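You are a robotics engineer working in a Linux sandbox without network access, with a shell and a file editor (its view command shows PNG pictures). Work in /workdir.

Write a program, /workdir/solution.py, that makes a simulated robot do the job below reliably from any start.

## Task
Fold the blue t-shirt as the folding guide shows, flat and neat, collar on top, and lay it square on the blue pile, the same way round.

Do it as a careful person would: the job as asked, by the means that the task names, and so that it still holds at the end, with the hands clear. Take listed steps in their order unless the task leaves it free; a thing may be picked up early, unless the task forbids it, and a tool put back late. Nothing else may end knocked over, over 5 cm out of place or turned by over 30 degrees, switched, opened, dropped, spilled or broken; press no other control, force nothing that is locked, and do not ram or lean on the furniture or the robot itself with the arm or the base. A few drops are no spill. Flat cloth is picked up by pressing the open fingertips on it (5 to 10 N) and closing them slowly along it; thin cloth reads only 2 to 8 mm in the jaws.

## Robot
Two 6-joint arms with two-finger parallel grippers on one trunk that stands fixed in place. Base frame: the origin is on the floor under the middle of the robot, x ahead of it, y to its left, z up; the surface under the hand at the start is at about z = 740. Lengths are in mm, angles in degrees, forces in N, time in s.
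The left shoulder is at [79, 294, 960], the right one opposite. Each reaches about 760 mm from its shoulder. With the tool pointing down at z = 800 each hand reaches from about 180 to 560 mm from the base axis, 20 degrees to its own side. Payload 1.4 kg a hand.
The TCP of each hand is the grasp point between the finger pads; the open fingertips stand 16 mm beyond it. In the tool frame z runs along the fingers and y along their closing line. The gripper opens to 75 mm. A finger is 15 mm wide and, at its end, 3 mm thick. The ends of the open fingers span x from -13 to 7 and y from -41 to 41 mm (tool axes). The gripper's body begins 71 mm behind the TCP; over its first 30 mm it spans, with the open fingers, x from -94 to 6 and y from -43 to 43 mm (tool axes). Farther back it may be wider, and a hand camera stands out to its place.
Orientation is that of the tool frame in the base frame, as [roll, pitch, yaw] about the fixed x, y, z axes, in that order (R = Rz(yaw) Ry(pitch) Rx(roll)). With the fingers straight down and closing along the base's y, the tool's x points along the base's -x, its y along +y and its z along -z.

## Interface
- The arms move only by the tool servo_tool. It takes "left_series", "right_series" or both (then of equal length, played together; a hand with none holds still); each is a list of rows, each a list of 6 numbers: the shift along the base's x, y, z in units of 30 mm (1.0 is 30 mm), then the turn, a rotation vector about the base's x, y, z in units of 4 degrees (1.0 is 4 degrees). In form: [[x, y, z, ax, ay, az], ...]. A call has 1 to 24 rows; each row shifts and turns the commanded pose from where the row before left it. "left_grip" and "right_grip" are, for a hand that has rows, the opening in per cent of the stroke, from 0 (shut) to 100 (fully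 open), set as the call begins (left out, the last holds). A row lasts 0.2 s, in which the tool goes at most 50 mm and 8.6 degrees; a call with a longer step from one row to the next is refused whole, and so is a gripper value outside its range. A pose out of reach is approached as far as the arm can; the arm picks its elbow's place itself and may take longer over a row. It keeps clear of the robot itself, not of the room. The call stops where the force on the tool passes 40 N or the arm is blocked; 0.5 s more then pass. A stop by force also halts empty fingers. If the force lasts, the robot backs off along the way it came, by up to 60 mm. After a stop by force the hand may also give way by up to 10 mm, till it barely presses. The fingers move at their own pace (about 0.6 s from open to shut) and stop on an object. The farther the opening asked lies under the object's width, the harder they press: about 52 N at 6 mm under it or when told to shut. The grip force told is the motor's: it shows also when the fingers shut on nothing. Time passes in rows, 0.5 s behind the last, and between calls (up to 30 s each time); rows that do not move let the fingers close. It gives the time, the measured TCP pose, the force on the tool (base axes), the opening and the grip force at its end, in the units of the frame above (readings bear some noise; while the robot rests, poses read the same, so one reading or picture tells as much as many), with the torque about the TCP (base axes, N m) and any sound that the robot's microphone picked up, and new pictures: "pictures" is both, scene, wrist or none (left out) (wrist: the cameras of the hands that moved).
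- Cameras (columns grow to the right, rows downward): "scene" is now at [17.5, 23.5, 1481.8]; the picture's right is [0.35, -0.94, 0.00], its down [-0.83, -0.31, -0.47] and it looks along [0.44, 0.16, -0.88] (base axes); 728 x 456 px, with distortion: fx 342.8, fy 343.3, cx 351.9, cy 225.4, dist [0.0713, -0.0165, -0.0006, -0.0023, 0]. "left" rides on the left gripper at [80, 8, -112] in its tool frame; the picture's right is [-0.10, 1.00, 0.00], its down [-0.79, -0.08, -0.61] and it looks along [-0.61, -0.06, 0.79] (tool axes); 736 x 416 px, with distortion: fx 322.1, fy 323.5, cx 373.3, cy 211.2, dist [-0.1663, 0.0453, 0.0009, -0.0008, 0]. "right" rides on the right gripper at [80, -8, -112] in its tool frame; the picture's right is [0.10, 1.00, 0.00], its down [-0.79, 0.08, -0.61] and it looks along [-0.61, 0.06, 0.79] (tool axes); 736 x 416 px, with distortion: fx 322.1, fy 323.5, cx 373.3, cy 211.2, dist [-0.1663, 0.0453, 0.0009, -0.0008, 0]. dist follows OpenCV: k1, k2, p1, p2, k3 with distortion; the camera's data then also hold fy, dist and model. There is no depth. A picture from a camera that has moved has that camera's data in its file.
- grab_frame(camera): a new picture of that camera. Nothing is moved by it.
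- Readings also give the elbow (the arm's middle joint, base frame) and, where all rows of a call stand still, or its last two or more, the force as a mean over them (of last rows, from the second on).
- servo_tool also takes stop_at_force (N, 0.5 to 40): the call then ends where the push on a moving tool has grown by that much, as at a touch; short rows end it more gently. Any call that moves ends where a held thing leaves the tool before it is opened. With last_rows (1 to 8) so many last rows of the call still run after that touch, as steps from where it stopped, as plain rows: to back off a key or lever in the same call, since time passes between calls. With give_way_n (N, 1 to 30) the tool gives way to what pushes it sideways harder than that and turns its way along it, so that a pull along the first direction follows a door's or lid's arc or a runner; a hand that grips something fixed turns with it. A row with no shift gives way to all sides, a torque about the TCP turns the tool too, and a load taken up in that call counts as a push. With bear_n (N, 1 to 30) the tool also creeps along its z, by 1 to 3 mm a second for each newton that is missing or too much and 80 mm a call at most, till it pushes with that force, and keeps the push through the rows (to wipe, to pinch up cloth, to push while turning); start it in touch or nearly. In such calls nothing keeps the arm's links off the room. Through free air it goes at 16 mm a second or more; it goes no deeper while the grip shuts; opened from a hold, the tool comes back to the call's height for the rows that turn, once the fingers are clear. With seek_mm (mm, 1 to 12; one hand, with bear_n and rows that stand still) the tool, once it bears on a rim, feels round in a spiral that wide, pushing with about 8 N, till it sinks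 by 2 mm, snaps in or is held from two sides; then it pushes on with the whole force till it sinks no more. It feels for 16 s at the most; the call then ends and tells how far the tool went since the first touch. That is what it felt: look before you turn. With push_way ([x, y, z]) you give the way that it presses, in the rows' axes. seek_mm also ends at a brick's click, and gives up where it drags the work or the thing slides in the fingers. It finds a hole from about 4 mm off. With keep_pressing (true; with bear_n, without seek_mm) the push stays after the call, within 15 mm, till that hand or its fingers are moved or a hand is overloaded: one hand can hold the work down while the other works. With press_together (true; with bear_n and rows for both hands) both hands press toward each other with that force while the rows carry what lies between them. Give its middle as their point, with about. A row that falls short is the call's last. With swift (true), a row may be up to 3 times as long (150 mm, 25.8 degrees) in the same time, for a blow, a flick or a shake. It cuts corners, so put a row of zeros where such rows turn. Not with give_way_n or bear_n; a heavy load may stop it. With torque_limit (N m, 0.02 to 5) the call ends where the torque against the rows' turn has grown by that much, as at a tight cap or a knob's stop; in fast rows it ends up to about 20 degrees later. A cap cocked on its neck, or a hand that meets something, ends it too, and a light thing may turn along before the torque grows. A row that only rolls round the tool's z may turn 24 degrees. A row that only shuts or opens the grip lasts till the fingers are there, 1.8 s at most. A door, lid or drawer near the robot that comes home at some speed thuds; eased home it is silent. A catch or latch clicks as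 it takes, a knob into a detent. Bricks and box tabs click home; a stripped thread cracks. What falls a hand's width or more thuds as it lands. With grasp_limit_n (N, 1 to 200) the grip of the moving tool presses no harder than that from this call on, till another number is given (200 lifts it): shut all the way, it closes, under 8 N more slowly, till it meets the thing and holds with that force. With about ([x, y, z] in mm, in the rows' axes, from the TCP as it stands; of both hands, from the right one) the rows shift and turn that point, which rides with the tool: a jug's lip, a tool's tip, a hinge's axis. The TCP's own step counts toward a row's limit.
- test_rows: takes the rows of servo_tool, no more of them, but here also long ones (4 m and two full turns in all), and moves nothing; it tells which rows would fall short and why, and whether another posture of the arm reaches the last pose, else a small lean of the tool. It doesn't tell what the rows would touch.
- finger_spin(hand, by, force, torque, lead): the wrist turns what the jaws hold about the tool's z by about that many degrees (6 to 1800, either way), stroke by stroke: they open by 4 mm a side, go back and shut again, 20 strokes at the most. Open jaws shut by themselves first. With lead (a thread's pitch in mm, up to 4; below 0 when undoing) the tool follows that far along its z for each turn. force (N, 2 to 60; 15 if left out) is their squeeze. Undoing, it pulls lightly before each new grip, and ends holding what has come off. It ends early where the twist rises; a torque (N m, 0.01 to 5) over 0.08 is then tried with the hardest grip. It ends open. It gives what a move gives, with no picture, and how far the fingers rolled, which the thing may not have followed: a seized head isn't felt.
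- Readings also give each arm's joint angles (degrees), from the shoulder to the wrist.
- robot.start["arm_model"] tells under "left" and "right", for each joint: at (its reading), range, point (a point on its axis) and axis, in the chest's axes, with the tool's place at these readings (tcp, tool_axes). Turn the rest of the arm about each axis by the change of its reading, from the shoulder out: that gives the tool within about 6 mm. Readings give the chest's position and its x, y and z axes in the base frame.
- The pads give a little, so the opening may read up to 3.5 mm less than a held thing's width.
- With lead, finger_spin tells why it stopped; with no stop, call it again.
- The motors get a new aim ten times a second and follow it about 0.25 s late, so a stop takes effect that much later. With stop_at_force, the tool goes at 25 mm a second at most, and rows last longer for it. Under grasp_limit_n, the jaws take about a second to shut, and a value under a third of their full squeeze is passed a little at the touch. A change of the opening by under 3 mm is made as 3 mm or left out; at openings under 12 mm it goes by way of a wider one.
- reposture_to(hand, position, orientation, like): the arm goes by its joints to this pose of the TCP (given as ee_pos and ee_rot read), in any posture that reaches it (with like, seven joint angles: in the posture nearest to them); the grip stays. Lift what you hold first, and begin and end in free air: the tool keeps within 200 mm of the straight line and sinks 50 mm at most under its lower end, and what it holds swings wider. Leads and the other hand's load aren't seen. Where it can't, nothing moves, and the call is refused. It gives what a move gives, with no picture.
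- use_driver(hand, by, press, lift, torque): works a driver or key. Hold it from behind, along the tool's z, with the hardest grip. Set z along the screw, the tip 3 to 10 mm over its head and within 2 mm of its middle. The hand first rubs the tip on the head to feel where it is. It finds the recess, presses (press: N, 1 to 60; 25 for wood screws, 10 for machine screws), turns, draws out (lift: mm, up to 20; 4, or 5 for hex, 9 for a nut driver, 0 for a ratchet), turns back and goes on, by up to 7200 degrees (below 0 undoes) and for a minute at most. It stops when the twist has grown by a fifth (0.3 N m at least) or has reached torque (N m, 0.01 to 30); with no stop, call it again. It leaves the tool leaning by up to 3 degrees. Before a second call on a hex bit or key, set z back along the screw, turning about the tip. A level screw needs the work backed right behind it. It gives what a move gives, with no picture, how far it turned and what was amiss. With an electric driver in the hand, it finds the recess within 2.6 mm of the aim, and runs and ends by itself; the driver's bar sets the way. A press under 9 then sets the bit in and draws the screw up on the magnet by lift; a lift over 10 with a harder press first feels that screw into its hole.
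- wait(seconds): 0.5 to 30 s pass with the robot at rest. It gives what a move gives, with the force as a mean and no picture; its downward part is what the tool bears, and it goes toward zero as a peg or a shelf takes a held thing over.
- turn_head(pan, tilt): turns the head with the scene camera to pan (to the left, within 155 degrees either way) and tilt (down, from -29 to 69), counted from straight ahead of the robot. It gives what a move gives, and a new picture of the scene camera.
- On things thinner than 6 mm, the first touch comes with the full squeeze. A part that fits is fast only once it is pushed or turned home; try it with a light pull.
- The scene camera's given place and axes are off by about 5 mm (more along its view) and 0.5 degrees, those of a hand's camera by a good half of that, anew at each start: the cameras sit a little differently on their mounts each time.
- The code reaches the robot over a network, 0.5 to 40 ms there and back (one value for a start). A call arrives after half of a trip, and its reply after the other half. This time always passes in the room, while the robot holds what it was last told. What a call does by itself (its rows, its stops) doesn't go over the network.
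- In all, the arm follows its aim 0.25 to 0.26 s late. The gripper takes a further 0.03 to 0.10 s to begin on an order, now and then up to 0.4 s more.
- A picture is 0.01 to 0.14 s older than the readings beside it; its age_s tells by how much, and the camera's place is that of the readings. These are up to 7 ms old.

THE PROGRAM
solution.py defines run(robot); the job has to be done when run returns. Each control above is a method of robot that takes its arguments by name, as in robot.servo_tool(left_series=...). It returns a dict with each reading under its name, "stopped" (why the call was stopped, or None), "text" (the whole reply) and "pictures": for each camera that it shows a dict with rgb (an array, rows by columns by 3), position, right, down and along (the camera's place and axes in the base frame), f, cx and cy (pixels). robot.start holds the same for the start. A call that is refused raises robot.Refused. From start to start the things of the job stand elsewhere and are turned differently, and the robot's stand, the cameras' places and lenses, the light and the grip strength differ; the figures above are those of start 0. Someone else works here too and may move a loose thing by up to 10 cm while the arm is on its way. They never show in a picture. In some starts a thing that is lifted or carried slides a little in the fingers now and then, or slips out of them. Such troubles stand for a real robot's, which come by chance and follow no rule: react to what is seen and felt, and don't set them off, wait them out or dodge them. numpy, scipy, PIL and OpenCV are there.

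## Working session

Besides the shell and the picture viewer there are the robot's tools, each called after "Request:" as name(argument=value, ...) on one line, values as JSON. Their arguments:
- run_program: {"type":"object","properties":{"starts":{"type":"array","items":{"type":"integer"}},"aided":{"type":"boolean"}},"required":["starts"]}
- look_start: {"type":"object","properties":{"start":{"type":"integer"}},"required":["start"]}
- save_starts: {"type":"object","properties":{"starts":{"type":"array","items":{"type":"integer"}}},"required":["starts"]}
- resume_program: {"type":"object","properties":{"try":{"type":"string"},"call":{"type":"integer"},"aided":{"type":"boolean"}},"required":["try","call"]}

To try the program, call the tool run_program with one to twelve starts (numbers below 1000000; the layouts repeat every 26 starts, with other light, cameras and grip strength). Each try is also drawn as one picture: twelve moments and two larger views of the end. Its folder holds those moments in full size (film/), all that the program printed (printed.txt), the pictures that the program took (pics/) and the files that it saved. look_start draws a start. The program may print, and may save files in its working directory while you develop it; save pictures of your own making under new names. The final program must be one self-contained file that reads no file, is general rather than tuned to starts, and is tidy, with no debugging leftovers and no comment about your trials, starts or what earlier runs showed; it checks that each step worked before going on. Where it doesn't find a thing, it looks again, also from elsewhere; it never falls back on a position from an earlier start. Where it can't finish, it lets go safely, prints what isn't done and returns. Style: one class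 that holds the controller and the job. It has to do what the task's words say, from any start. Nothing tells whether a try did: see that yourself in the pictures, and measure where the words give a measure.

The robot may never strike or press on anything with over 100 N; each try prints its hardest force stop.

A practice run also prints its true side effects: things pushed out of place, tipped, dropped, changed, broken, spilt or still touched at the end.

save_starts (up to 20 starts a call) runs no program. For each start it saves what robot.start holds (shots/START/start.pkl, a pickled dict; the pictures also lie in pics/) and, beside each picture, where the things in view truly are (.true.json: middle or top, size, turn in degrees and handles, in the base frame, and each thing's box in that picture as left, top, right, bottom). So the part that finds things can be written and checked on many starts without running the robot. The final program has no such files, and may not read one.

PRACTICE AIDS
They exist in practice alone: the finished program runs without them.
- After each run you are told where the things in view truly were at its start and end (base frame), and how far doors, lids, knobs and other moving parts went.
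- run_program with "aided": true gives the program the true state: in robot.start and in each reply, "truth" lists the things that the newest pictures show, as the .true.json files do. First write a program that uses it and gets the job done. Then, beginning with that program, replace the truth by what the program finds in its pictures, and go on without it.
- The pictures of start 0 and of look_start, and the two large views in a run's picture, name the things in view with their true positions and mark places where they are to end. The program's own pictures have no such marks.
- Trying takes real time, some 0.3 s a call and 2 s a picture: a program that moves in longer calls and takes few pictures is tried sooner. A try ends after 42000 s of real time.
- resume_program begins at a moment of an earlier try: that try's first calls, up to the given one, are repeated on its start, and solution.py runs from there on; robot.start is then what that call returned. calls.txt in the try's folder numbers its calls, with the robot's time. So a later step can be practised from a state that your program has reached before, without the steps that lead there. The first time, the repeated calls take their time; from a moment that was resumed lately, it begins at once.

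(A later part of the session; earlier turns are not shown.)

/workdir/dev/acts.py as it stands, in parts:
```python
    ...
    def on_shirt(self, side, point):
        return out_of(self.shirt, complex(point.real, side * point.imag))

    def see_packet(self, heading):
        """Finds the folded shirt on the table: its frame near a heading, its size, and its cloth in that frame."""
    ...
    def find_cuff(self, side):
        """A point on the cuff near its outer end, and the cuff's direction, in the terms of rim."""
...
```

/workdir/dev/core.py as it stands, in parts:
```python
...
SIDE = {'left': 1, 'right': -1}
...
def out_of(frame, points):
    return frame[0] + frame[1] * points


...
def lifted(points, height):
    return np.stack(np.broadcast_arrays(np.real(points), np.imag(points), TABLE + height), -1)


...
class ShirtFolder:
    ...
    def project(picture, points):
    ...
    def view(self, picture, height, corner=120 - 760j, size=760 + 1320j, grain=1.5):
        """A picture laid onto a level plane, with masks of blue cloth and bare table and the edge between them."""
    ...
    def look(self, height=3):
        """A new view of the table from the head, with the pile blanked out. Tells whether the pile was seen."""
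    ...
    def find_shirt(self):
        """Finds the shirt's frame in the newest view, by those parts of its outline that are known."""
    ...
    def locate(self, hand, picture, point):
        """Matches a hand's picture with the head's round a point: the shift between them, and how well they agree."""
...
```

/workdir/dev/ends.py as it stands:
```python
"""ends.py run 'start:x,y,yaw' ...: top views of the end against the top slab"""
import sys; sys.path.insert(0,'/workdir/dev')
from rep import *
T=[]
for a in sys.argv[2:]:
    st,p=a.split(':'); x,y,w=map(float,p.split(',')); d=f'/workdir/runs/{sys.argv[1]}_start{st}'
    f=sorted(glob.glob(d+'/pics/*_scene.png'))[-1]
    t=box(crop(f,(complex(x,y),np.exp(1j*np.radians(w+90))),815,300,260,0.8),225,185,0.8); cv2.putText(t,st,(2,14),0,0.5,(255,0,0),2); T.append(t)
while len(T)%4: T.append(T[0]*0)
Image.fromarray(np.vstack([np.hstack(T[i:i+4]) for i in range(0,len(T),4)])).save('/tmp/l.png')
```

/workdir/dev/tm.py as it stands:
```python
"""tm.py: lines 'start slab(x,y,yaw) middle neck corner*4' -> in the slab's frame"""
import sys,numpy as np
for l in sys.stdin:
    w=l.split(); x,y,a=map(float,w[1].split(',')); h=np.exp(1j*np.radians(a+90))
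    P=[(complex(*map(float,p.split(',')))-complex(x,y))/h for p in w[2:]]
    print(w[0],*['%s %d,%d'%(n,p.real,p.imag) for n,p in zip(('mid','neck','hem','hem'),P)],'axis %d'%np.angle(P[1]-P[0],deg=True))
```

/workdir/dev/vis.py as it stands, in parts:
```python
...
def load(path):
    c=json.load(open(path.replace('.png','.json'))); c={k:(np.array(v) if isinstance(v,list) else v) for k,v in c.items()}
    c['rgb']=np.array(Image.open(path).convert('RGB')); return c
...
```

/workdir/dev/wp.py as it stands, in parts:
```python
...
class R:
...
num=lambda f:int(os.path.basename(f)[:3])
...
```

Request:
run_program(starts=[1045,1071,1027,1028,1029,1030,1031,1032,1034,1035,1036,1038])

```text
start 1045: the program ran to its end; ended at 229 s after 172 calls; force stops 0; side effects: none; picture: runs/122_start1045/film.png
truly, at the start (base frame, mm): blue t-shirt middle [442.0, -58.0, 742.0], its own corners (two of the hem, then the upper outer ends) [[219.0, -236.0, 742.0], [202.0, 96.0, 742.0], [543.0, 199.0, 743.0], [567.0, -301.0, 756.0]], the middle of its top edge [644.0, -48.0, 742.0], 100% lying open; folded blue t-shirt middle [490.0, -410.0, 792.0], turned -68.0 degrees; folded blue t-shirt middle [496.0, -416.0, 771.0], turned -67.0 degrees; folded blue t-shirt middle [499.0, -407.0, 750.0], turned -70.0 degrees
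truly, at the end (base frame, mm): blue t-shirt middle [472.0, -416.0, 816.0], its own corners (two of the hem, then the upper outer ends) [[534.0, -356.0, 807.0], [570.0, -436.0, 810.0], [503.0, -357.0, 827.0], [530.0, -440.0, 814.0]], the middle of its top edge [583.0, -374.0, 804.0], 28% lying open; folded blue t-shirt middle [485.0, -409.0, 792.0], turned -70.0 degrees; folded blue t-shirt middle [492.0, -412.0, 771.0], turned -69.0 degrees; folded blue t-shirt middle [496.0, -410.0, 750.0], turned -70.0 degrees

start 1071: the program ran to its end; ended at 234 s after 176 calls; force stops 0; side effects: none; picture: runs/122_start1071/film.png
truly, at the start (base frame, mm): blue t-shirt middle [442.0, -58.0, 742.0], its own corners (two of the hem, then the upper outer ends) [[219.0, -236.0, 742.0], [202.0, 96.0, 742.0], [543.0, 199.0, 743.0], [567.0, -301.0, 756.0]], the middle of its top edge [644.0, -48.0, 742.0], 100% lying open; folded blue t-shirt middle [490.0, -410.0, 792.0], turned -68.0 degrees; folded blue t-shirt middle [496.0, -416.0, 771.0], turned -67.0 degrees; folded blue t-shirt middle [499.0, -407.0, 750.0], turned -70.0 degrees
truly, at the end (base frame, mm): blue t-shirt middle [476.0, -405.0, 816.0], its own corners (two of the hem, then the upper outer ends) [[547.0, -331.0, 809.0], [555.0, -442.0, 806.0], [526.0, -362.0, 818.0], [535.0, -440.0, 817.0]], the middle of its top edge [589.0, -350.0, 804.0], 30% lying open; folded blue t-shirt middle [493.0, -399.0, 792.0], turned -69.0 degrees; folded blue t-shirt middle [500.0, -404.0, 771.0], turned -68.0 degrees; folded blue t-shirt middle [504.0, -401.0, 750.0], turned -69.0 degrees

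start 1027: the program ran to its end; ended at 129 s after 86 calls; force stops 0; side effects: none; picture: runs/122_start1027/film.png
truly, at the start (base frame, mm): blue t-shirt middle [482.0, -13.0, 742.0], its own corners (two of the hem, then the upper outer ends) [[258.0, -190.0, 742.0], [242.0, 143.0, 742.0], [584.0, 245.0, 743.0], [608.0, -259.0, 743.0]], the middle of its top edge [684.0, -3.0, 742.0], 100% lying open; folded blue t-shirt middle [482.0, -486.0, 792.0], turned -83.0 degrees
truly, at the end (base frame, mm): blue t-shirt middle [476.0, -10.0, 748.0], its own corners (two of the hem, then the upper outer ends) [[258.0, -26.0, 752.0], [262.0, 0.0, 754.0], [567.0, -45.0, 758.0], [580.0, 54.0, 762.0]], the middle of its top edge [677.0, -12.0, 742.0], 52% lying open; folded blue t-shirt middle [482.0, -486.0, 792.0], turned -83.0 degrees; folded blue t-shirt middle [489.0, -487.0, 771.0], turned -82.0 degrees; folded blue t-shirt middle [494.0, -481.0, 750.0], turned -85.0 degrees
The job is not finished: the hem cannot be taken

start 1028: the program ran to its end; ended at 280 s after 200 calls; force stops 0; side effects: none; picture: runs/122_start1028/film.png
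truly, at the start (base frame, mm): blue t-shirt middle [412.0, 140.0, 742.0], its own corners (two of the hem, then the upper outer ends) [[175.0, -19.0, 742.0], [186.0, 314.0, 742.0], [535.0, 388.0, 743.0], [519.0, -116.0, 743.0]], the middle of its top edge [615.0, 134.0, 742.0], 100% lying open; folded blue t-shirt middle [417.0, -363.0, 792.0], turned -76.0 degrees; folded blue t-shirt middle [424.0, -363.0, 771.0], turned -75.0 degrees; folding guide middle [754.0, 229.0, 873.0], turned -78.0 degrees; folded blue t-shirt middle [428.0, -356.0, 750.0], turned -78.0 degrees
truly, at the end (base frame, mm): blue t-shirt middle [398.0, -378.0, 815.0], its own corners (two of the hem, then the upper outer ends) [[482.0, -351.0, 808.0], [491.0, -399.0, 809.0], [432.0, -317.0, 824.0], [440.0, -417.0, 819.0]], the middle of its top edge [516.0, -357.0, 804.0], 27% lying open; folded blue t-shirt middle [417.0, -371.0, 792.0], turned -82.0 degrees; folded blue t-shirt middle [423.0, -372.0, 771.0], turned -81.0 degrees; folded blue t-shirt middle [429.0, -368.0, 750.0], turned -78.0 degrees

start 1029: the program ran to its end; ended at 238 s after 171 calls; force stops 0; side effects: none; picture: runs/122_start1029/film.png
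truly, at the start (base frame, mm): blue t-shirt middle [448.0, 32.0, 742.0], its own corners (two of the hem, then the upper outer ends) [[259.0, -182.0, 742.0], [184.0, 142.0, 742.0], [502.0, 304.0, 743.0], [616.0, -188.0, 743.0]], the middle of its top edge [645.0, 78.0, 742.0], 100% lying open; folded blue t-shirt middle [306.0, -451.0, 792.0], turned -93.0 degrees; folded blue t-shirt middle [309.0, -460.0, 771.0], turned -92.0 degrees; folded blue t-shirt middle [314.0, -456.0, 750.0], turned -94.0 degrees; folding guide middle [777.0, -96.0, 873.0], turned -90.0 degrees
truly, at the end (base frame, mm): blue t-shirt middle [289.0, -438.0, 818.0], its own corners (two of the hem, then the upper outer ends) [[380.0, -422.0, 806.0], [348.0, -469.0, 810.0], [335.0, -416.0, 826.0], [305.0, -502.0, 826.0]], the middle of its top edge [413.0, -452.0, 804.0], 27% lying open; folded blue t-shirt middle [310.0, -443.0, 792.0], turned -96.0 degrees; folded blue t-shirt middle [313.0, -454.0, 771.0], turned -95.0 degrees; folded blue t-shirt middle [318.0, -451.0, 750.0], turned -94.0 degrees

start 1030: the program ran to its end; ended at 233 s after 177 calls; force stops 0; side effects: none; picture: runs/122_start1030/film.png
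truly, at the start (base frame, mm): blue t-shirt middle [464.0, 58.0, 742.0], its own corners (two of the hem, then the upper outer ends) [[225.0, -100.0, 742.0], [238.0, 233.0, 742.0], [588.0, 305.0, 743.0], [568.0, -199.0, 743.0]], the middle of its top edge [666.0, 50.0, 742.0], 100% lying open; folded blue t-shirt middle [330.0, -466.0, 792.0], turned -81.0 degrees; folded blue t-shirt middle [336.0, -467.0, 771.0], turned -80.0 degrees; folded blue t-shirt middle [341.0, -461.0, 750.0], turned -83.0 degrees
truly, at the end (base frame, mm): blue t-shirt middle [313.0, -451.0, 818.0], its own corners (two of the hem, then the upper outer ends) [[400.0, -401.0, 807.0], [397.0, -481.0, 812.0], [361.0, -399.0, 825.0], [349.0, -496.0, 825.0]], the middle of its top edge [432.0, -448.0, 804.0], 27% lying open; folded blue t-shirt middle [333.0, -455.0, 792.0], turned -86.0 degrees; folded blue t-shirt middle [340.0, -454.0, 771.0], turned -85.0 degrees; folded blue t-shirt middle [346.0, -453.0, 750.0], turned -82.0 degrees

start 1031: the program ran to its end; ended at 292 s after 205 calls; force stops 0; side effects: none; picture: runs/122_start1031/film.png
truly, at the start (base frame, mm): blue t-shirt middle [426.0, 153.0, 742.0], its own corners (two of the hem, then the upper outer ends) [[191.0, -8.0, 742.0], [199.0, 325.0, 742.0], [547.0, 403.0, 743.0], [535.0, -102.0, 743.0]], the middle of its top edge [629.0, 148.0, 742.0], 100% lying open; folded blue t-shirt middle [330.0, -279.0, 792.0], turned -84.0 degrees; folded blue t-shirt middle [336.0, -280.0, 771.0], turned -83.0 degrees; folded blue t-shirt middle [342.0, -276.0, 750.0], turned -86.0 degrees; folding guide middle [770.0, 97.0, 873.0], turned -87.0 degrees
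truly, at the end (base frame, mm): blue t-shirt middle [308.0, -286.0, 818.0], its own corners (two of the hem, then the upper outer ends) [[397.0, -263.0, 807.0], [363.0, -328.0, 806.0], [342.0, -220.0, 819.0], [347.0, -323.0, 817.0]], the middle of its top edge [436.0, -288.0, 804.0], 28% lying open; folded blue t-shirt middle [331.0, -280.0, 792.0], turned -89.0 degrees; folded blue t-shirt middle [338.0, -285.0, 771.0], turned -89.0 degrees; folded blue t-shirt middle [343.0, -283.0, 750.0], turned -88.0 degrees

start 1032: the program ran to its end; ended at 242 s after 177 calls; force stops 0; side effects: none; picture: runs/122_start1032/film.png
truly, at the start (base frame, mm): blue t-shirt middle [498.0, 87.0, 742.0], its own corners (two of the hem, then the upper outer ends) [[283.0, -102.0, 742.0], [250.0, 229.0, 742.0], [587.0, 349.0, 743.0], [637.0, -153.0, 743.0]], the middle of its top edge [699.0, 107.0, 742.0], 100% lying open; folded blue t-shirt middle [479.0, -363.0, 792.0], turned -88.0 degrees; folded blue t-shirt middle [486.0, -364.0, 771.0], turned -87.0 degrees; folded blue t-shirt middle [491.0, -358.0, 750.0], turned -89.0 degrees
truly, at the end (base frame, mm): blue t-shirt middle [460.0, -367.0, 817.0], its own corners (two of the hem, then the upper outer ends) [[545.0, -317.0, 807.0], [553.0, -384.0, 807.0], [497.0, -306.0, 828.0], [506.0, -428.0, 817.0]], the middle of its top edge [577.0, -349.0, 804.0], 27% lying open; folded blue t-shirt middle [479.0, -364.0, 792.0], turned -83.0 degrees; folded blue t-shirt middle [485.0, -366.0, 771.0], turned -81.0 degrees; folded blue t-shirt middle [491.0, -364.0, 750.0], turned -83.0 degrees

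start 1034: the program ran to its end; ended at 240 s after 177 calls; force stops 0; side effects: none; picture: runs/122_start1034/film.png
truly, at the start (base frame, mm): blue t-shirt middle [431.0, 130.0, 742.0], its own corners (two of the hem, then the upper outer ends) [[222.0, -64.0, 742.0], [180.0, 266.0, 742.0], [513.0, 395.0, 743.0], [576.0, -106.0, 743.0]], the middle of its top edge [632.0, 156.0, 742.0], 100% lying open; folded blue t-shirt middle [303.0, -322.0, 792.0], turned -77.0 degrees; folded blue t-shirt middle [309.0, -323.0, 771.0], turned -76.0 degrees; folded blue t-shirt middle [313.0, -315.0, 750.0], turned -79.0 degrees
truly, at the end (base frame, mm): blue t-shirt middle [290.0, -339.0, 816.0], its own corners (two of the hem, then the upper outer ends) [[375.0, -257.0, 807.0], [365.0, -411.0, 810.0], [327.0, -280.0, 824.0], [362.0, -374.0, 803.0]], the middle of its top edge [412.0, -330.0, 804.0], 29% lying open; folded blue t-shirt middle [310.0, -338.0, 792.0], turned -82.0 degrees; folded blue t-shirt middle [316.0, -338.0, 771.0], turned -81.0 degrees; folded blue t-shirt middle [321.0, -336.0, 750.0], turned -81.0 degrees

start 1035: the program ran to its end; ended at 242 s after 181 calls; force stops 0; side effects: none; picture: runs/122_start1035/film.png
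truly, at the start (base frame, mm): blue t-shirt middle [478.0, 24.0, 742.0], its own corners (two of the hem, then the upper outer ends) [[260.0, -160.0, 742.0], [234.0, 172.0, 742.0], [572.0, 284.0, 743.0], [612.0, -219.0, 743.0]], the middle of its top edge [680.0, 40.0, 742.0], 100% lying open
truly, at the end (base frame, mm): blue t-shirt middle [413.0, -447.0, 815.0], its own corners (two of the hem, then the upper outer ends) [[512.0, -413.0, 807.0], [497.0, -490.0, 806.0], [452.0, -384.0, 826.0], [459.0, -502.0, 818.0]], the middle of its top edge [531.0, -450.0, 804.0], 27% lying open; folded blue t-shirt middle [426.0, -441.0, 792.0], turned -95.0 degrees; folded blue t-shirt middle [430.0, -447.0, 771.0], turned -94.0 degrees; folded blue t-shirt middle [436.0, -447.0, 750.0], turned -93.0 degrees

start 1036: the program ran to its end; ended at 220 s after 163 calls; force stops 0; side effects: none; picture: runs/122_start1036/film.png
truly, at the start (base frame, mm): blue t-shirt middle [492.0, -5.0, 742.0], its own corners (two of the hem, then the upper outer ends) [[291.0, -208.0, 742.0], [235.0, 120.0, 742.0], [562.0, 263.0, 743.0], [647.0, -234.0, 743.0]], the middle of its top edge [691.0, 30.0, 742.0], 100% lying open; folded blue t-shirt middle [465.0, -432.0, 792.0], turned -125.0 degrees; folded blue t-shirt middle [462.0, -436.0, 771.0], turned -124.0 degrees; folded blue t-shirt middle [470.0, -435.0, 750.0], turned -127.0 degrees
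truly, at the end (base frame, mm): blue t-shirt middle [447.0, -403.0, 819.0], its own corners (two of the hem, then the upper outer ends) [[534.0, -443.0, 808.0], [481.0, -489.0, 804.0], [518.0, -382.0, 822.0], [428.0, -473.0, 823.0]], the middle of its top edge [538.0, -480.0, 804.0], 26% lying open; folded blue t-shirt middle [460.0, -418.0, 792.0], turned -130.0 degrees; folded blue t-shirt middle [457.0, -421.0, 771.0], turned -129.0 degrees; folded blue t-shirt middle [460.0, -421.0, 750.0], turned -128.0 degrees

start 1038: the program ran to its end; ended at 270 s after 193 calls; force stops 0; side effects: none; picture: runs/122_start1038/film.png
truly, at the start (base frame, mm): blue t-shirt middle [454.0, -22.0, 742.0], its own corners (two of the hem, then the upper outer ends) [[218.0, -183.0, 742.0], [227.0, 150.0, 742.0], [573.0, 227.0, 742.0], [563.0, -277.0, 743.0]], the middle of its top edge [657.0, -27.0, 742.0], 100% lying open; folded blue t-shirt middle [338.0, -425.0, 792.0], turned -98.0 degrees; folded blue t-shirt middle [340.0, -433.0, 771.0], turned -97.0 degrees; folded blue t-shirt middle [346.0, -430.0, 750.0], turned -100.0 degrees; folding guide middle [756.0, -175.0, 873.0], turned -95.0 degrees
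truly, at the end (base frame, mm): blue t-shirt middle [299.0, -415.0, 817.0], its own corners (two of the hem, then the upper outer ends) [[380.0, -415.0, 807.0], [321.0, -491.0, 814.0], [366.0, -387.0, 824.0], [334.0, -467.0, 807.0]], the middle of its top edge [420.0, -450.0, 804.0], 29% lying open; folded blue t-shirt middle [324.0, -422.0, 792.0], turned -108.0 degrees; folded blue t-shirt middle [324.0, -435.0, 771.0], turned -107.0 degrees; folded blue t-shirt middle [328.0, -434.0, 750.0], turned -107.0 degrees
```

View /tmp/v.png

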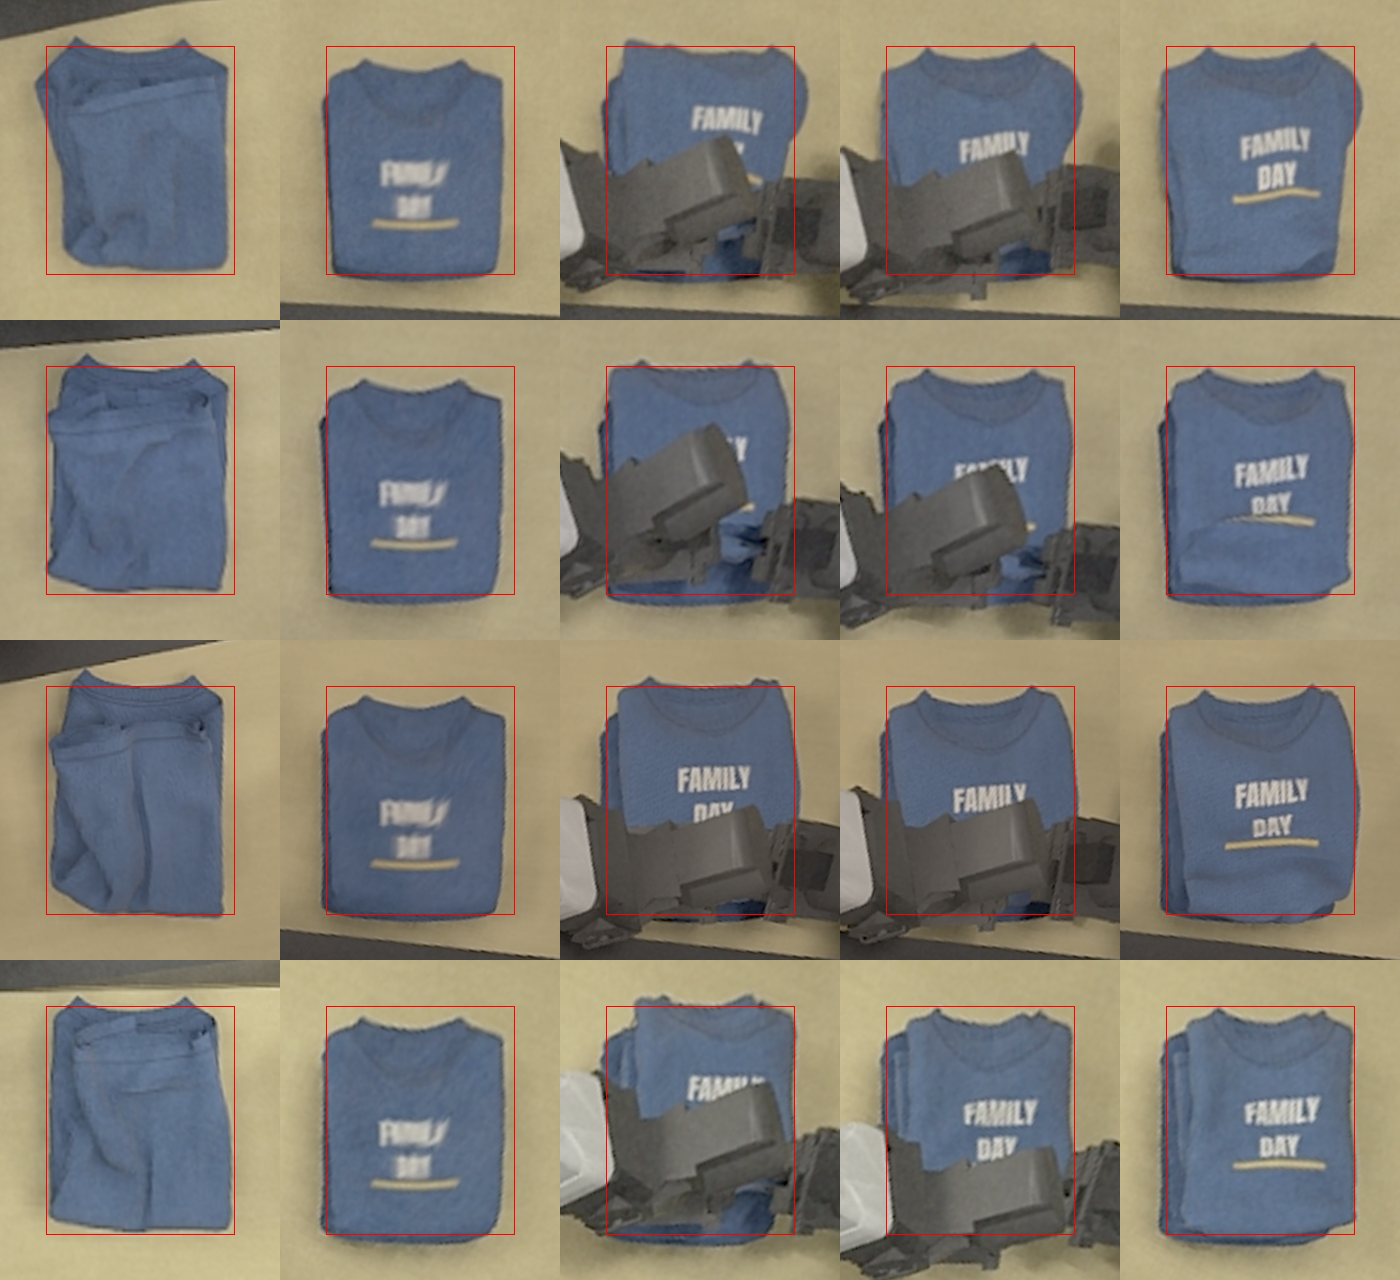

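```bash
cd /workdir/dev; cat > /tmp/r122.txt <<'E'
1045 485,-409,-70 472,-416 583,-374 534,-356 570,-436
1071 493,-399,-69 476,-405 589,-350 547,-331 555,-442
1028 417,-371,-82 398,-378 516,-357 482,-351 491,-399
1029 310,-443,-96 289,-438 413,-452 380,-422 348,-469
1030 333,-455,-86 313,-451 432,-448 400,-401 397,-481
1031 331,-280,-89 308,-286 436,-288 397,-263 363,-328
1032 479,-364,-83 460,-367 577,-349 545,-317 553,-384
1034 310,-338,-82 290,-339 412,-330 375,-257 365,-411
1035 426,-441,-95 413,-447 531,-450 512,-413 497,-490
1036 460,-418,-130 447,-403 538,-480 534,-443 481,-489
1038 324,-422,-108 299,-415 420,-450 380,-415 321,-491
E
python3 tm.py < /tmp/r122.txt; python3 ends.py 122 $(awk '{print $1":"$2}' /tmp/r122.txt); cd ../runs/122_start1027; ls pics | grep png | tr '\n' ' '; tail -28 calls.txt | tr '\n' ';'; python3 - <<'E'
from PIL import Image
import glob
L=sorted(glob.glob('pics/*_left.png'))[-4:]
F=[L[0],L[0].replace('left','right'),L[-1],L[-1].replace('left','right')]+sorted(glob.glob('pics/*_scene.png'))[-5::4]
ims=[Image.open(f) for f in F]
w,h=ims[0].size; M=Image.new('RGB',(2*w,3*h))
for i,m in enumerate(ims): M.paste(m,(i%2*w,i//2*h))
M.save('/tmp/v.png')
E
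```

```text
1045 mid -14,-2 neck 104,0 hem 64,33 hem 70,-54 axis 0
1071 mid -18,0 neck 107,11 hem 74,44 hem 42,-62 axis 4
1028 mid -19,-4 neck 99,0 hem 67,10 hem 69,-38 axis 2
1029 mid -21,2 neck 103,1 hem 67,28 hem 40,-21 axis 0
1030 mid -19,5 neck 99,0 hem 70,49 hem 62,-30 axis -2
1031 mid -23,-5 neck 104,-9 hem 66,15 hem 31,-48 axis -1
1032 mid -19,0 neck 99,2 hem 71,38 hem 71,-28 axis 1
1034 mid -19,1 neck 102,-6 hem 75,71 hem 44,-79 axis -3
1035 mid -12,-7 neck 105,0 hem 83,35 hem 75,-42 axis 3
1036 mid -19,3 neck 99,2 hem 72,28 hem 61,-40 axis 0
1038 mid -25,-1 neck 99,3 hem 51,23 hem 18,-66 axis 1
000_left.png 000_right.png 000_scene.png 002_scene.png 003_scene.png 004_left.png 021_scene.png 022_left.png 032_scene.png 040_scene.png 041_right.png 057_scene.png 058_right.png 069_scene.png 077_scene.png 078_left.png 078_right.png 084_scene.png 085_left.png 085_right.png 091_scene.png 092_left.png 092_right.png 097_scene.png 098_left.png 098_right.png 103_scene.png 59 76.4 s servo_tool;60 77.4 s servo_tool;61 78.1 s servo_tool;62 78.8 s servo_tool;63 80.1 s servo_tool;64 84.8 s servo_tool;65 84.9 s grab_frame;66 89.2 s servo_tool;67 90.0 s servo_tool;68 91.1 s servo_tool;69 95.3 s servo_tool;70 95.3 s grab_frame;71 99.7 s servo_tool;72 100.4 s servo_tool;73 101.6 s servo_tool;74 105.9 s servo_tool;75 105.9 s grab_frame;76 110.3 s servo_tool;77 111.1 s servo_tool;78 112.2 s servo_tool;79 116.4 s servo_tool;80 116.4 s grab_frame;81 120.8 s servo_tool;82 121.6 s servo_tool;83 122.7 s servo_tool;84 126.9 s servo_tool;85 126.9 s grab_frame;86 128.6 s servo_tool;
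```

View /tmp/l.png

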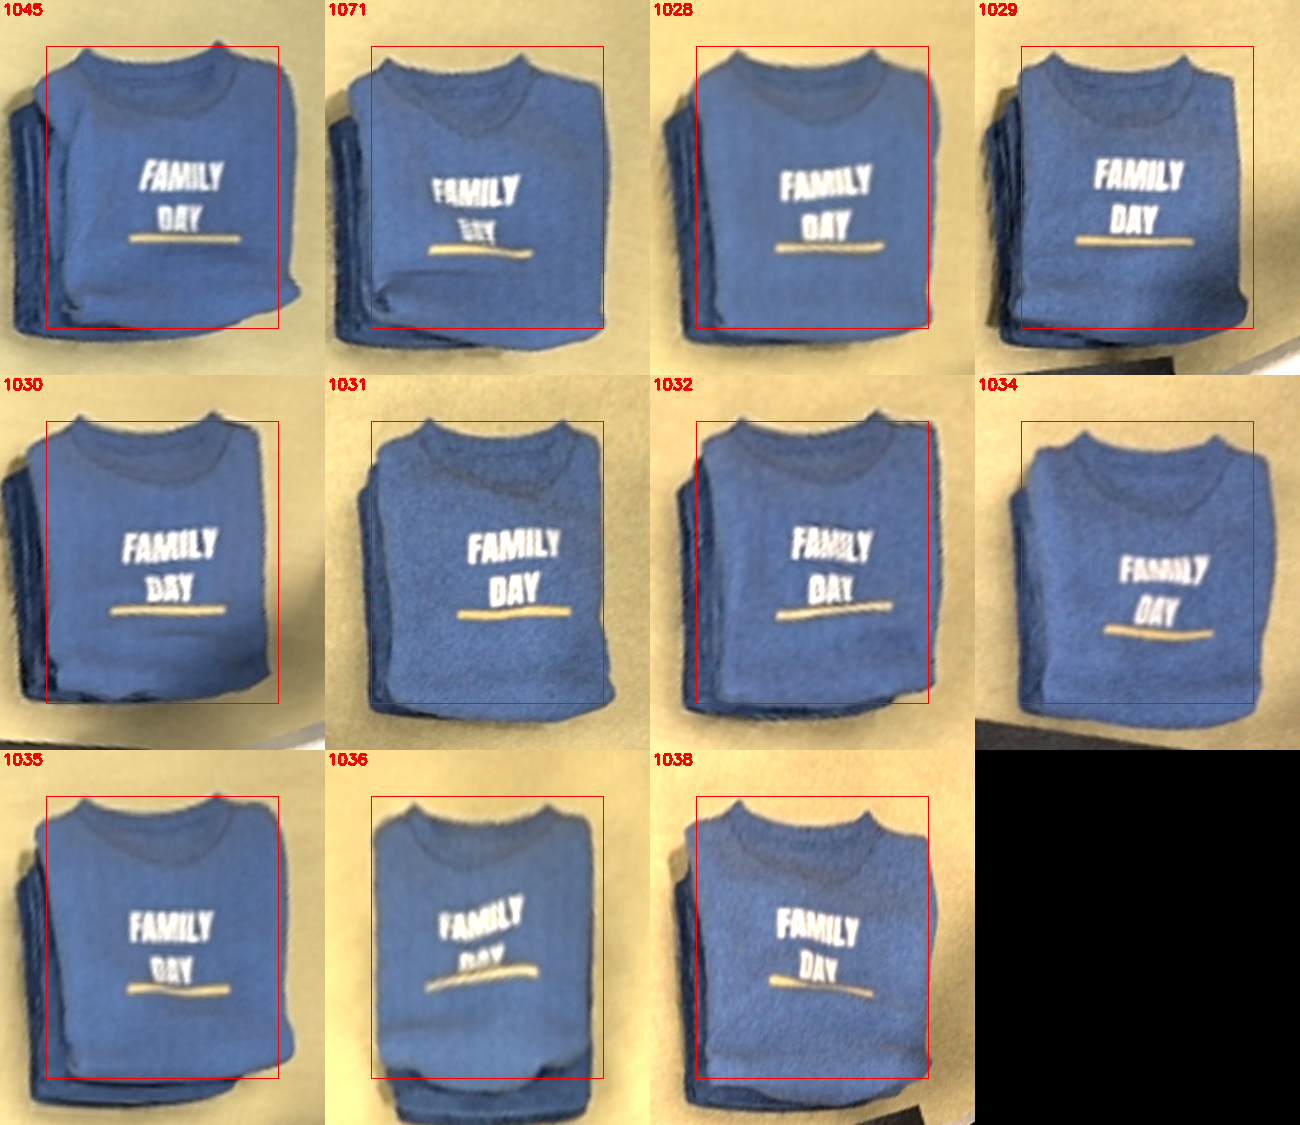

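View /tmp/v.png

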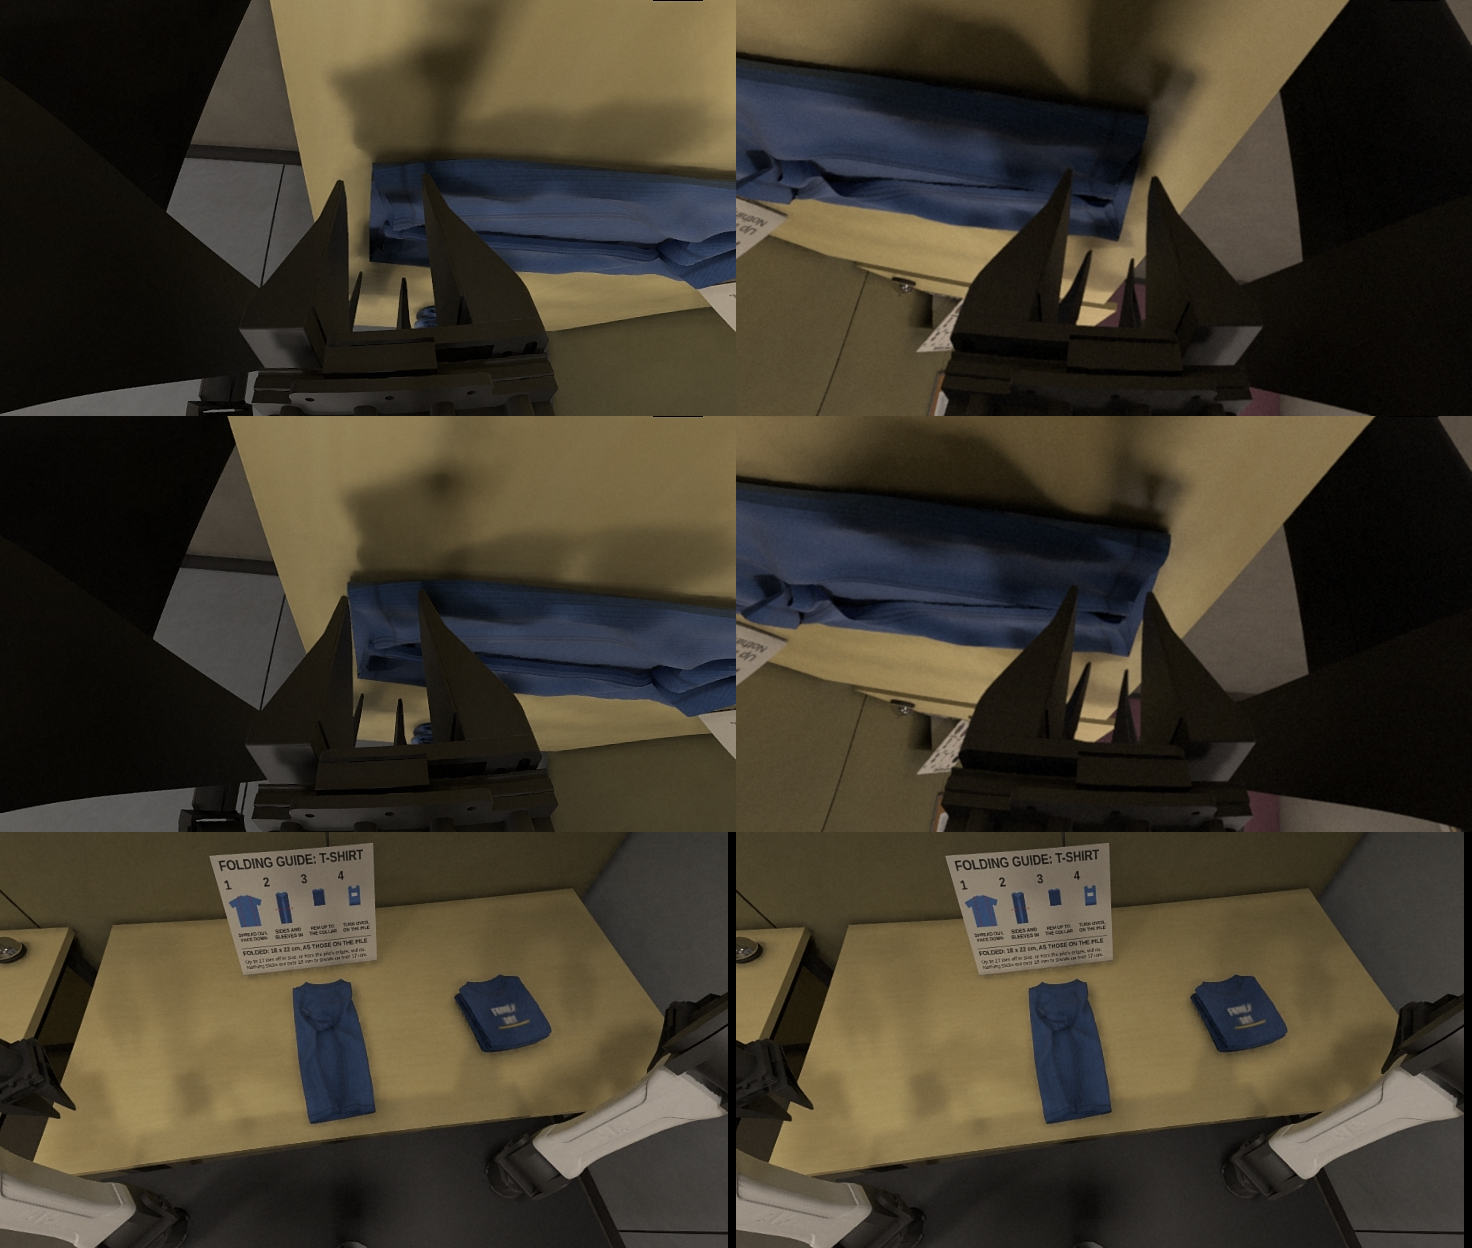

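```bash
cd /workdir/dev; cat > lo.py <<'E'
"""lo.py dirs: the match of the hands' pictures at the two-hand pinches"""
import sys,glob,pickle; sys.path.insert(0,'/workdir/dev')
import wp,cv2
from wp import S,R,num,load,np
def cases(d):
    r=R(); f=S.ShirtFolder(r)
    F=sorted(glob.glob(d+'/pics/*_scene.png')); before=lambda n:[p for p in F if num(p)<n][-1]
    Ls=sorted(map(num,glob.glob(d+'/pics/*_left.png')))[1:]; Rs=sorted(map(num,glob.glob(d+'/pics/*_right.png')))[1:]
    both=sorted(set(Ls)&set(Rs))
    for hand,side,N in (('left',1,Ls),('right',-1,Rs)):
        r.pic=load(before(N[0])); f.look(); f.find_shirt(); yield f,hand,N[0],'corner',f.on_shirt(side,16+165j); f.halves[side]=None
        r.pic=load(before(N[1])); f.look(); f.find_shirt(); yield f,hand,N[1],'cuff',f.on_shirt(side,f.find_cuff(side)[0])
    for n in both:
        r.pic=load(before(n)); f.look(); f.see_packet(-1)
        if f.packet.size.real>300:
            f.look(); f.halves={s:[84j,420+91j] for s in (1,-1)}; f.find_shirt()
            for hand,side in S.SIDE.items(): yield f,hand,n,'hem',f.on_shirt(side,58j)
        else:
            for hand,side in S.SIDE.items(): yield f,hand,n,'fold',S.out_of(f.packet.frame,-f.packet.size.real/2-side*62j)
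def one(d):
    o=[]
    try:
        for f,hand,n,kind,pt in cases(d):
            s,m=f.locate(hand,load(f'{d}/pics/{n:03d}_{hand}.png'),pt); o.append((d[8:],n,hand,kind,s,round(float(m),2)))
    except Exception as e: pass
    return o
if __name__=='__main__':
    from multiprocessing import Pool
    res=sum(Pool(4).map(one,sys.argv[2:]),[]); pickle.dump(res,open(sys.argv[1],'wb'))
    print(len(res),np.percentile([x[5] for x in res],[1,2,5,10,50]))
    for x in sorted(res,key=lambda x:x[5])[:16]: print(*x)
E
python3 lo.py /tmp/lo0.pkl ../runs/{101,105,108,111,114,117,119,121,122}_start*; cat > /tmp/v3.py <<'E'
import sys; sys.path.insert(0,'/workdir/dev')
from lo import *
res=sorted(pickle.load(open('/tmp/lo0.pkl','rb')),key=lambda x:x[5]); seen=set(); T=[]
for x in res:
    if x[0] in seen: continue
    seen.add(x[0]); d='/workdir/runs/'+x[0]
    for f,hand,n,kind,pt in cases(d):
        if (n,hand)==x[1:3]:
            p=load(f'{d}/pics/{n:03d}_{hand}.png'); v=f.view(p,3,pt-60*(1+1j),120.5*(1+1j),1)
            c,r=f.project(p,S.lifted(v.grid,3)); im=cv2.remap(p['rgb'],c,r,cv2.INTER_LINEAR)
            T.append(np.vstack([np.uint8(255*(im/255)**0.5),np.uint8(np.dstack([v.table*200,v.table*200,v.cloth*255])),np.uint8(np.dstack([np.clip((v.blue+0.5)*400,0,255)]*3))]))
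    if len(T)==6: break
cv2.imwrite('/tmp/v.png',cv2.resize(np.hstack(T),None,fx=2,fy=2)[...,::-1])
E
python3 /tmp/v3.py
```

```text
882 [0.   0.75 0.88 0.91 0.95]
101_start922 29 left cuff (-0-0j) 0.0
101_start926 58 right cuff (-0-0j) 0.0
105_start935 27 left cuff (-0-0j) 0.0
108_start966 19 left cuff (-0-0j) 0.0
114_start976 66 right cuff (-0-0j) 0.0
114_start978 59 right cuff (-0-0j) 0.0
117_start1000 30 left cuff (-0-0j) 0.0
117_start1002 70 right cuff (-0-0j) 0.0
117_start1004 59 right cuff (-0-0j) 0.0
119_start1013 28 left cuff (-0-0j) 0.0
108_start945 54 left cuff (-0-0j) 0.01
108_start952 57 right cuff (-0-0j) 0.01
122_start1030 58 right cuff (-0-0j) 0.02
122_start1028 68 right cuff (-0-0j) 0.08
114_start971 55 left cuff (-0-0j) 0.25
122_start1027 92 left hem (3-37j) 0.48
```

View /tmp/v.png

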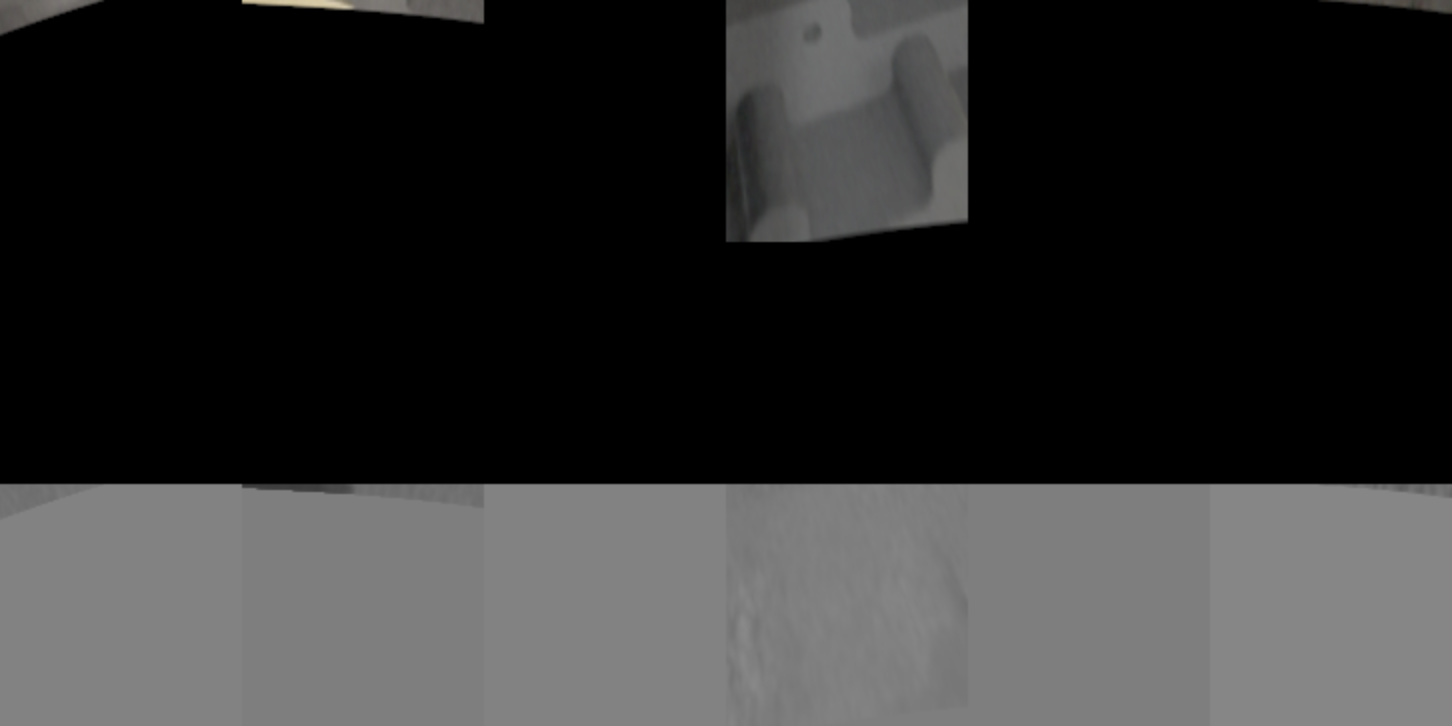

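```bash
cd /workdir/dev; python3 - <<'E'
import pickle
res=pickle.load(open('/tmp/lo0.pkl','rb'))
for x in res:
    if '1027' in x[0]: print(*x)
print()
for x in sorted(res,key=lambda x:x[5])[15:32]: print(*x)
print([x for x in res if abs(x[4])>24 and x[5]>0.3])
E
sed -i 's/    if x\[0\] in seen: continue/    if x[0] in seen or x[5]<0.3: continue/' /tmp/v3.py; python3 /tmp/v3.py
```

```text
122_start1027 4 left corner (1-5j) 0.93
122_start1027 22 left cuff (1+4j) 0.91
122_start1027 41 right corner (-1-1j) 0.95
122_start1027 58 right cuff (1-1j) 0.96
122_start1027 78 left hem (4-44j) 0.66
122_start1027 78 right hem (-5-5j) 0.98
122_start1027 85 left hem (4-39j) 0.75
122_start1027 85 right hem (-5-5j) 0.97
122_start1027 92 left hem (3-37j) 0.48
122_start1027 92 right hem (-7-6j) 0.99
122_start1027 98 left hem (2-36j) 0.79
122_start1027 98 right hem (-8-2j) 0.99

122_start1027 92 left hem (3-37j) 0.48
122_start1027 78 left hem (4-44j) 0.66
105_start935 108 left hem (-17-45j) 0.75
122_start1027 85 left hem (4-39j) 0.75
122_start1027 98 left hem (2-36j) 0.79
119_start1013 105 left hem (-13-45j) 0.81
117_start1001 80 left hem (3-45j) 0.82
121_start1018 80 left hem (-9-45j) 0.82
105_start935 124 left hem (-15-39j) 0.84
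105_start940 87 left hem (-12-45j) 0.84
111_start959 93 right hem (-6-3j) 0.84
111_start961 84 left hem (-16-37j) 0.85
119_start1011 94 right hem (3-14j) 0.86
119_start1013 117 left hem (-10-38j) 0.86
101_start925 91 left hem (1-35j) 0.87
101_start927 40 left cuff (18+21j) 0.87
105_start935 81 right cuff (-1-6j) 0.87
[('101_start922', 173, 'left', 'fold', np.complex128(-19-17j), 0.93), ('101_start923', 81, 'left', 'hem', np.complex128(11-27j), 0.92), ('101_start924', 100, 'right', 'hem', np.complex128(-16+19j), 0.89), ('101_start924', 166, 'right', 'fold', np.complex128(-15+23j), 0.95), ('101_start925', 91, 'left', 'hem', np.complex128(1-35j), 0.87), ('101_start927', 40, 'left', 'cuff', np.complex128(18+21j), 0.87), ('101_start929', 93, 'left', 'hem', np.complex128(-20-23j), 0.88), ('101_start929', 111, 'left', 'hem', np.complex128(-16-20j), 0.91), ('105_start935', 108, 'left', 'hem', np.complex128(-17-45j), 0.75), ('105_start935', 124, 'left', 'hem', np.complex128(-15-39j), 0.84), ('105_start939', 91, 'left', 'hem', np.complex128(-17-17j), 0.92), ('105_start939', 149, 'left', 'fold', np.complex128(-26-10j), 0.94), ('105_start940', 87, 'left', 'hem', np.complex128(-12-45j), 0.84), ('105_start940', 149, 'left', 'fold', np.complex128(-8-28j), 0.92), ('105_start940', 170, 'left', 'fold', np.complex128(-17-25j), 0.92), ('105_start940', 184, 'left', 'fold', np.complex128(-14-27j), 0.92), ('105_start940', 198, 'left', 'fold', np.complex128(-16-29j), 0.91), ('108_start945', 174, 'right', 'fold', np.complex128(-10+22j), 0.95), ('108_start949', 82, 'left', 'hem', np.complex128(11-22j), 0.91), ('108_start950', 93, 'right', 'hem', np.complex128(-8+30j), 0.91), ('108_start951', 89, 'left', 'hem', np.complex128(-3-28j), 0.91), ('108_start953', 99, 'left', 'hem', np.complex128(-7-26j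), 0.93), ('108_start966', 98, 'left', 'hem', np.complex128(3-30j), 0.9), ('108_start992', 79, 'left', 'hem', np.complex128(-6-26j), 0.91), ('111_start958', 89, 'left', 'hem', np.complex128(-27-7j), 0.91), ('111_start958', 89, 'right', 'hem', np.complex128(-22+11j), 0.94), ('111_start961', 84, 'left', 'hem', np.complex128(-16-37j), 0.85), ('111_start961', 84, 'right', 'hem', np.complex128(-24-7j), 0.95), ('111_start967', 105, 'left', 'hem', np.complex128(-2-35j), 0.89), ('114_start973', 136, 'right', 'fold', np.complex128(-15+24j), 0.94), ('114_start974', 153, 'left', 'fold', np.complex128(-24+4j), 0.95), ('114_start975', 81, 'left', 'hem', np.complex128(-8-37j), 0.88), ('114_start976', 112, 'right', 'hem', np.complex128(-16+26j), 0.91), ('114_start976', 164, 'right', 'fold', np.complex128(-20+20j), 0.94), ('114_start977', 91, 'left', 'hem', np.complex128(-13-36j), 0.87), ('114_start977', 104, 'left', 'hem', np.complex128(-10-30j), 0.89), ('114_start978', 22, 'left', 'cuff', np.complex128(-17-17j), 0.9), ('114_start978', 103, 'right', 'hem', np.complex128(-24+6j), 0.9), ('114_start978', 162, 'left', 'fold', np.complex128(-24-13j), 0.95), ('117_start1001', 80, 'left', 'hem', np.complex128(3-45j), 0.82), ('117_start993', 86, 'left', 'hem', np.complex128(-20-31j), 0.88), ('117_start999', 81, 'right', 'hem', np.complex128(-26+1j), 0.91), ('117_start999', 137, 'left', 'fold', np.complex128(-27-14j), 0.93), ('117_start999', 137, 'right', 'fold', np.complex128(-24+6j), 0.96), ('119_start1005', 88, 'left', 'hem', np.complex128(-9-29j), 0.87), ('119_start1005', 105, 'left', 'hem', np.complex128(-11-27j), 0.88), ('119_start1013', 105, 'left', 'hem', np.complex128(-13-45j), 0.81), ('119_start1013', 117, 'left', 'hem', np.complex128(-10-38j), 0.86), ('119_start1016', 102, 'left', 'hem',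 np.complex128(-17-21j), 0.92), ('121_start1018', 80, 'left', 'hem', np.complex128(-9-45j), 0.82), ('121_start1025', 82, 'right', 'hem', np.complex128(-16+22j), 0.91), ('121_start1033', 4, 'left', 'corner', np.complex128(-18-19j), 0.91), ('121_start1033', 90, 'left', 'hem', np.complex128(-26-26j), 0.88), ('121_start1033', 155, 'left', 'fold', np.complex128(-26-18j), 0.93), ('121_start1033', 155, 'right', 'fold', np.complex128(-23-7j), 0.95), ('122_start1027', 78, 'left', 'hem', np.complex128(4-44j), 0.66), ('122_start1027', 85, 'left', 'hem', np.complex128(4-39j), 0.75), ('122_start1027', 92, 'left', 'hem', np.complex128(3-37j), 0.48), ('122_start1027', 98, 'left', 'hem', np.complex128(2-36j), 0.79), ('122_start1029', 92, 'left', 'hem', np.complex128(-6-28j), 0.89), ('122_start1031', 99, 'left', 'hem', np.complex128(-12-25j), 0.9), ('122_start1045', 89, 'left', 'hem', np.complex128(-8-30j), 0.9)]
```

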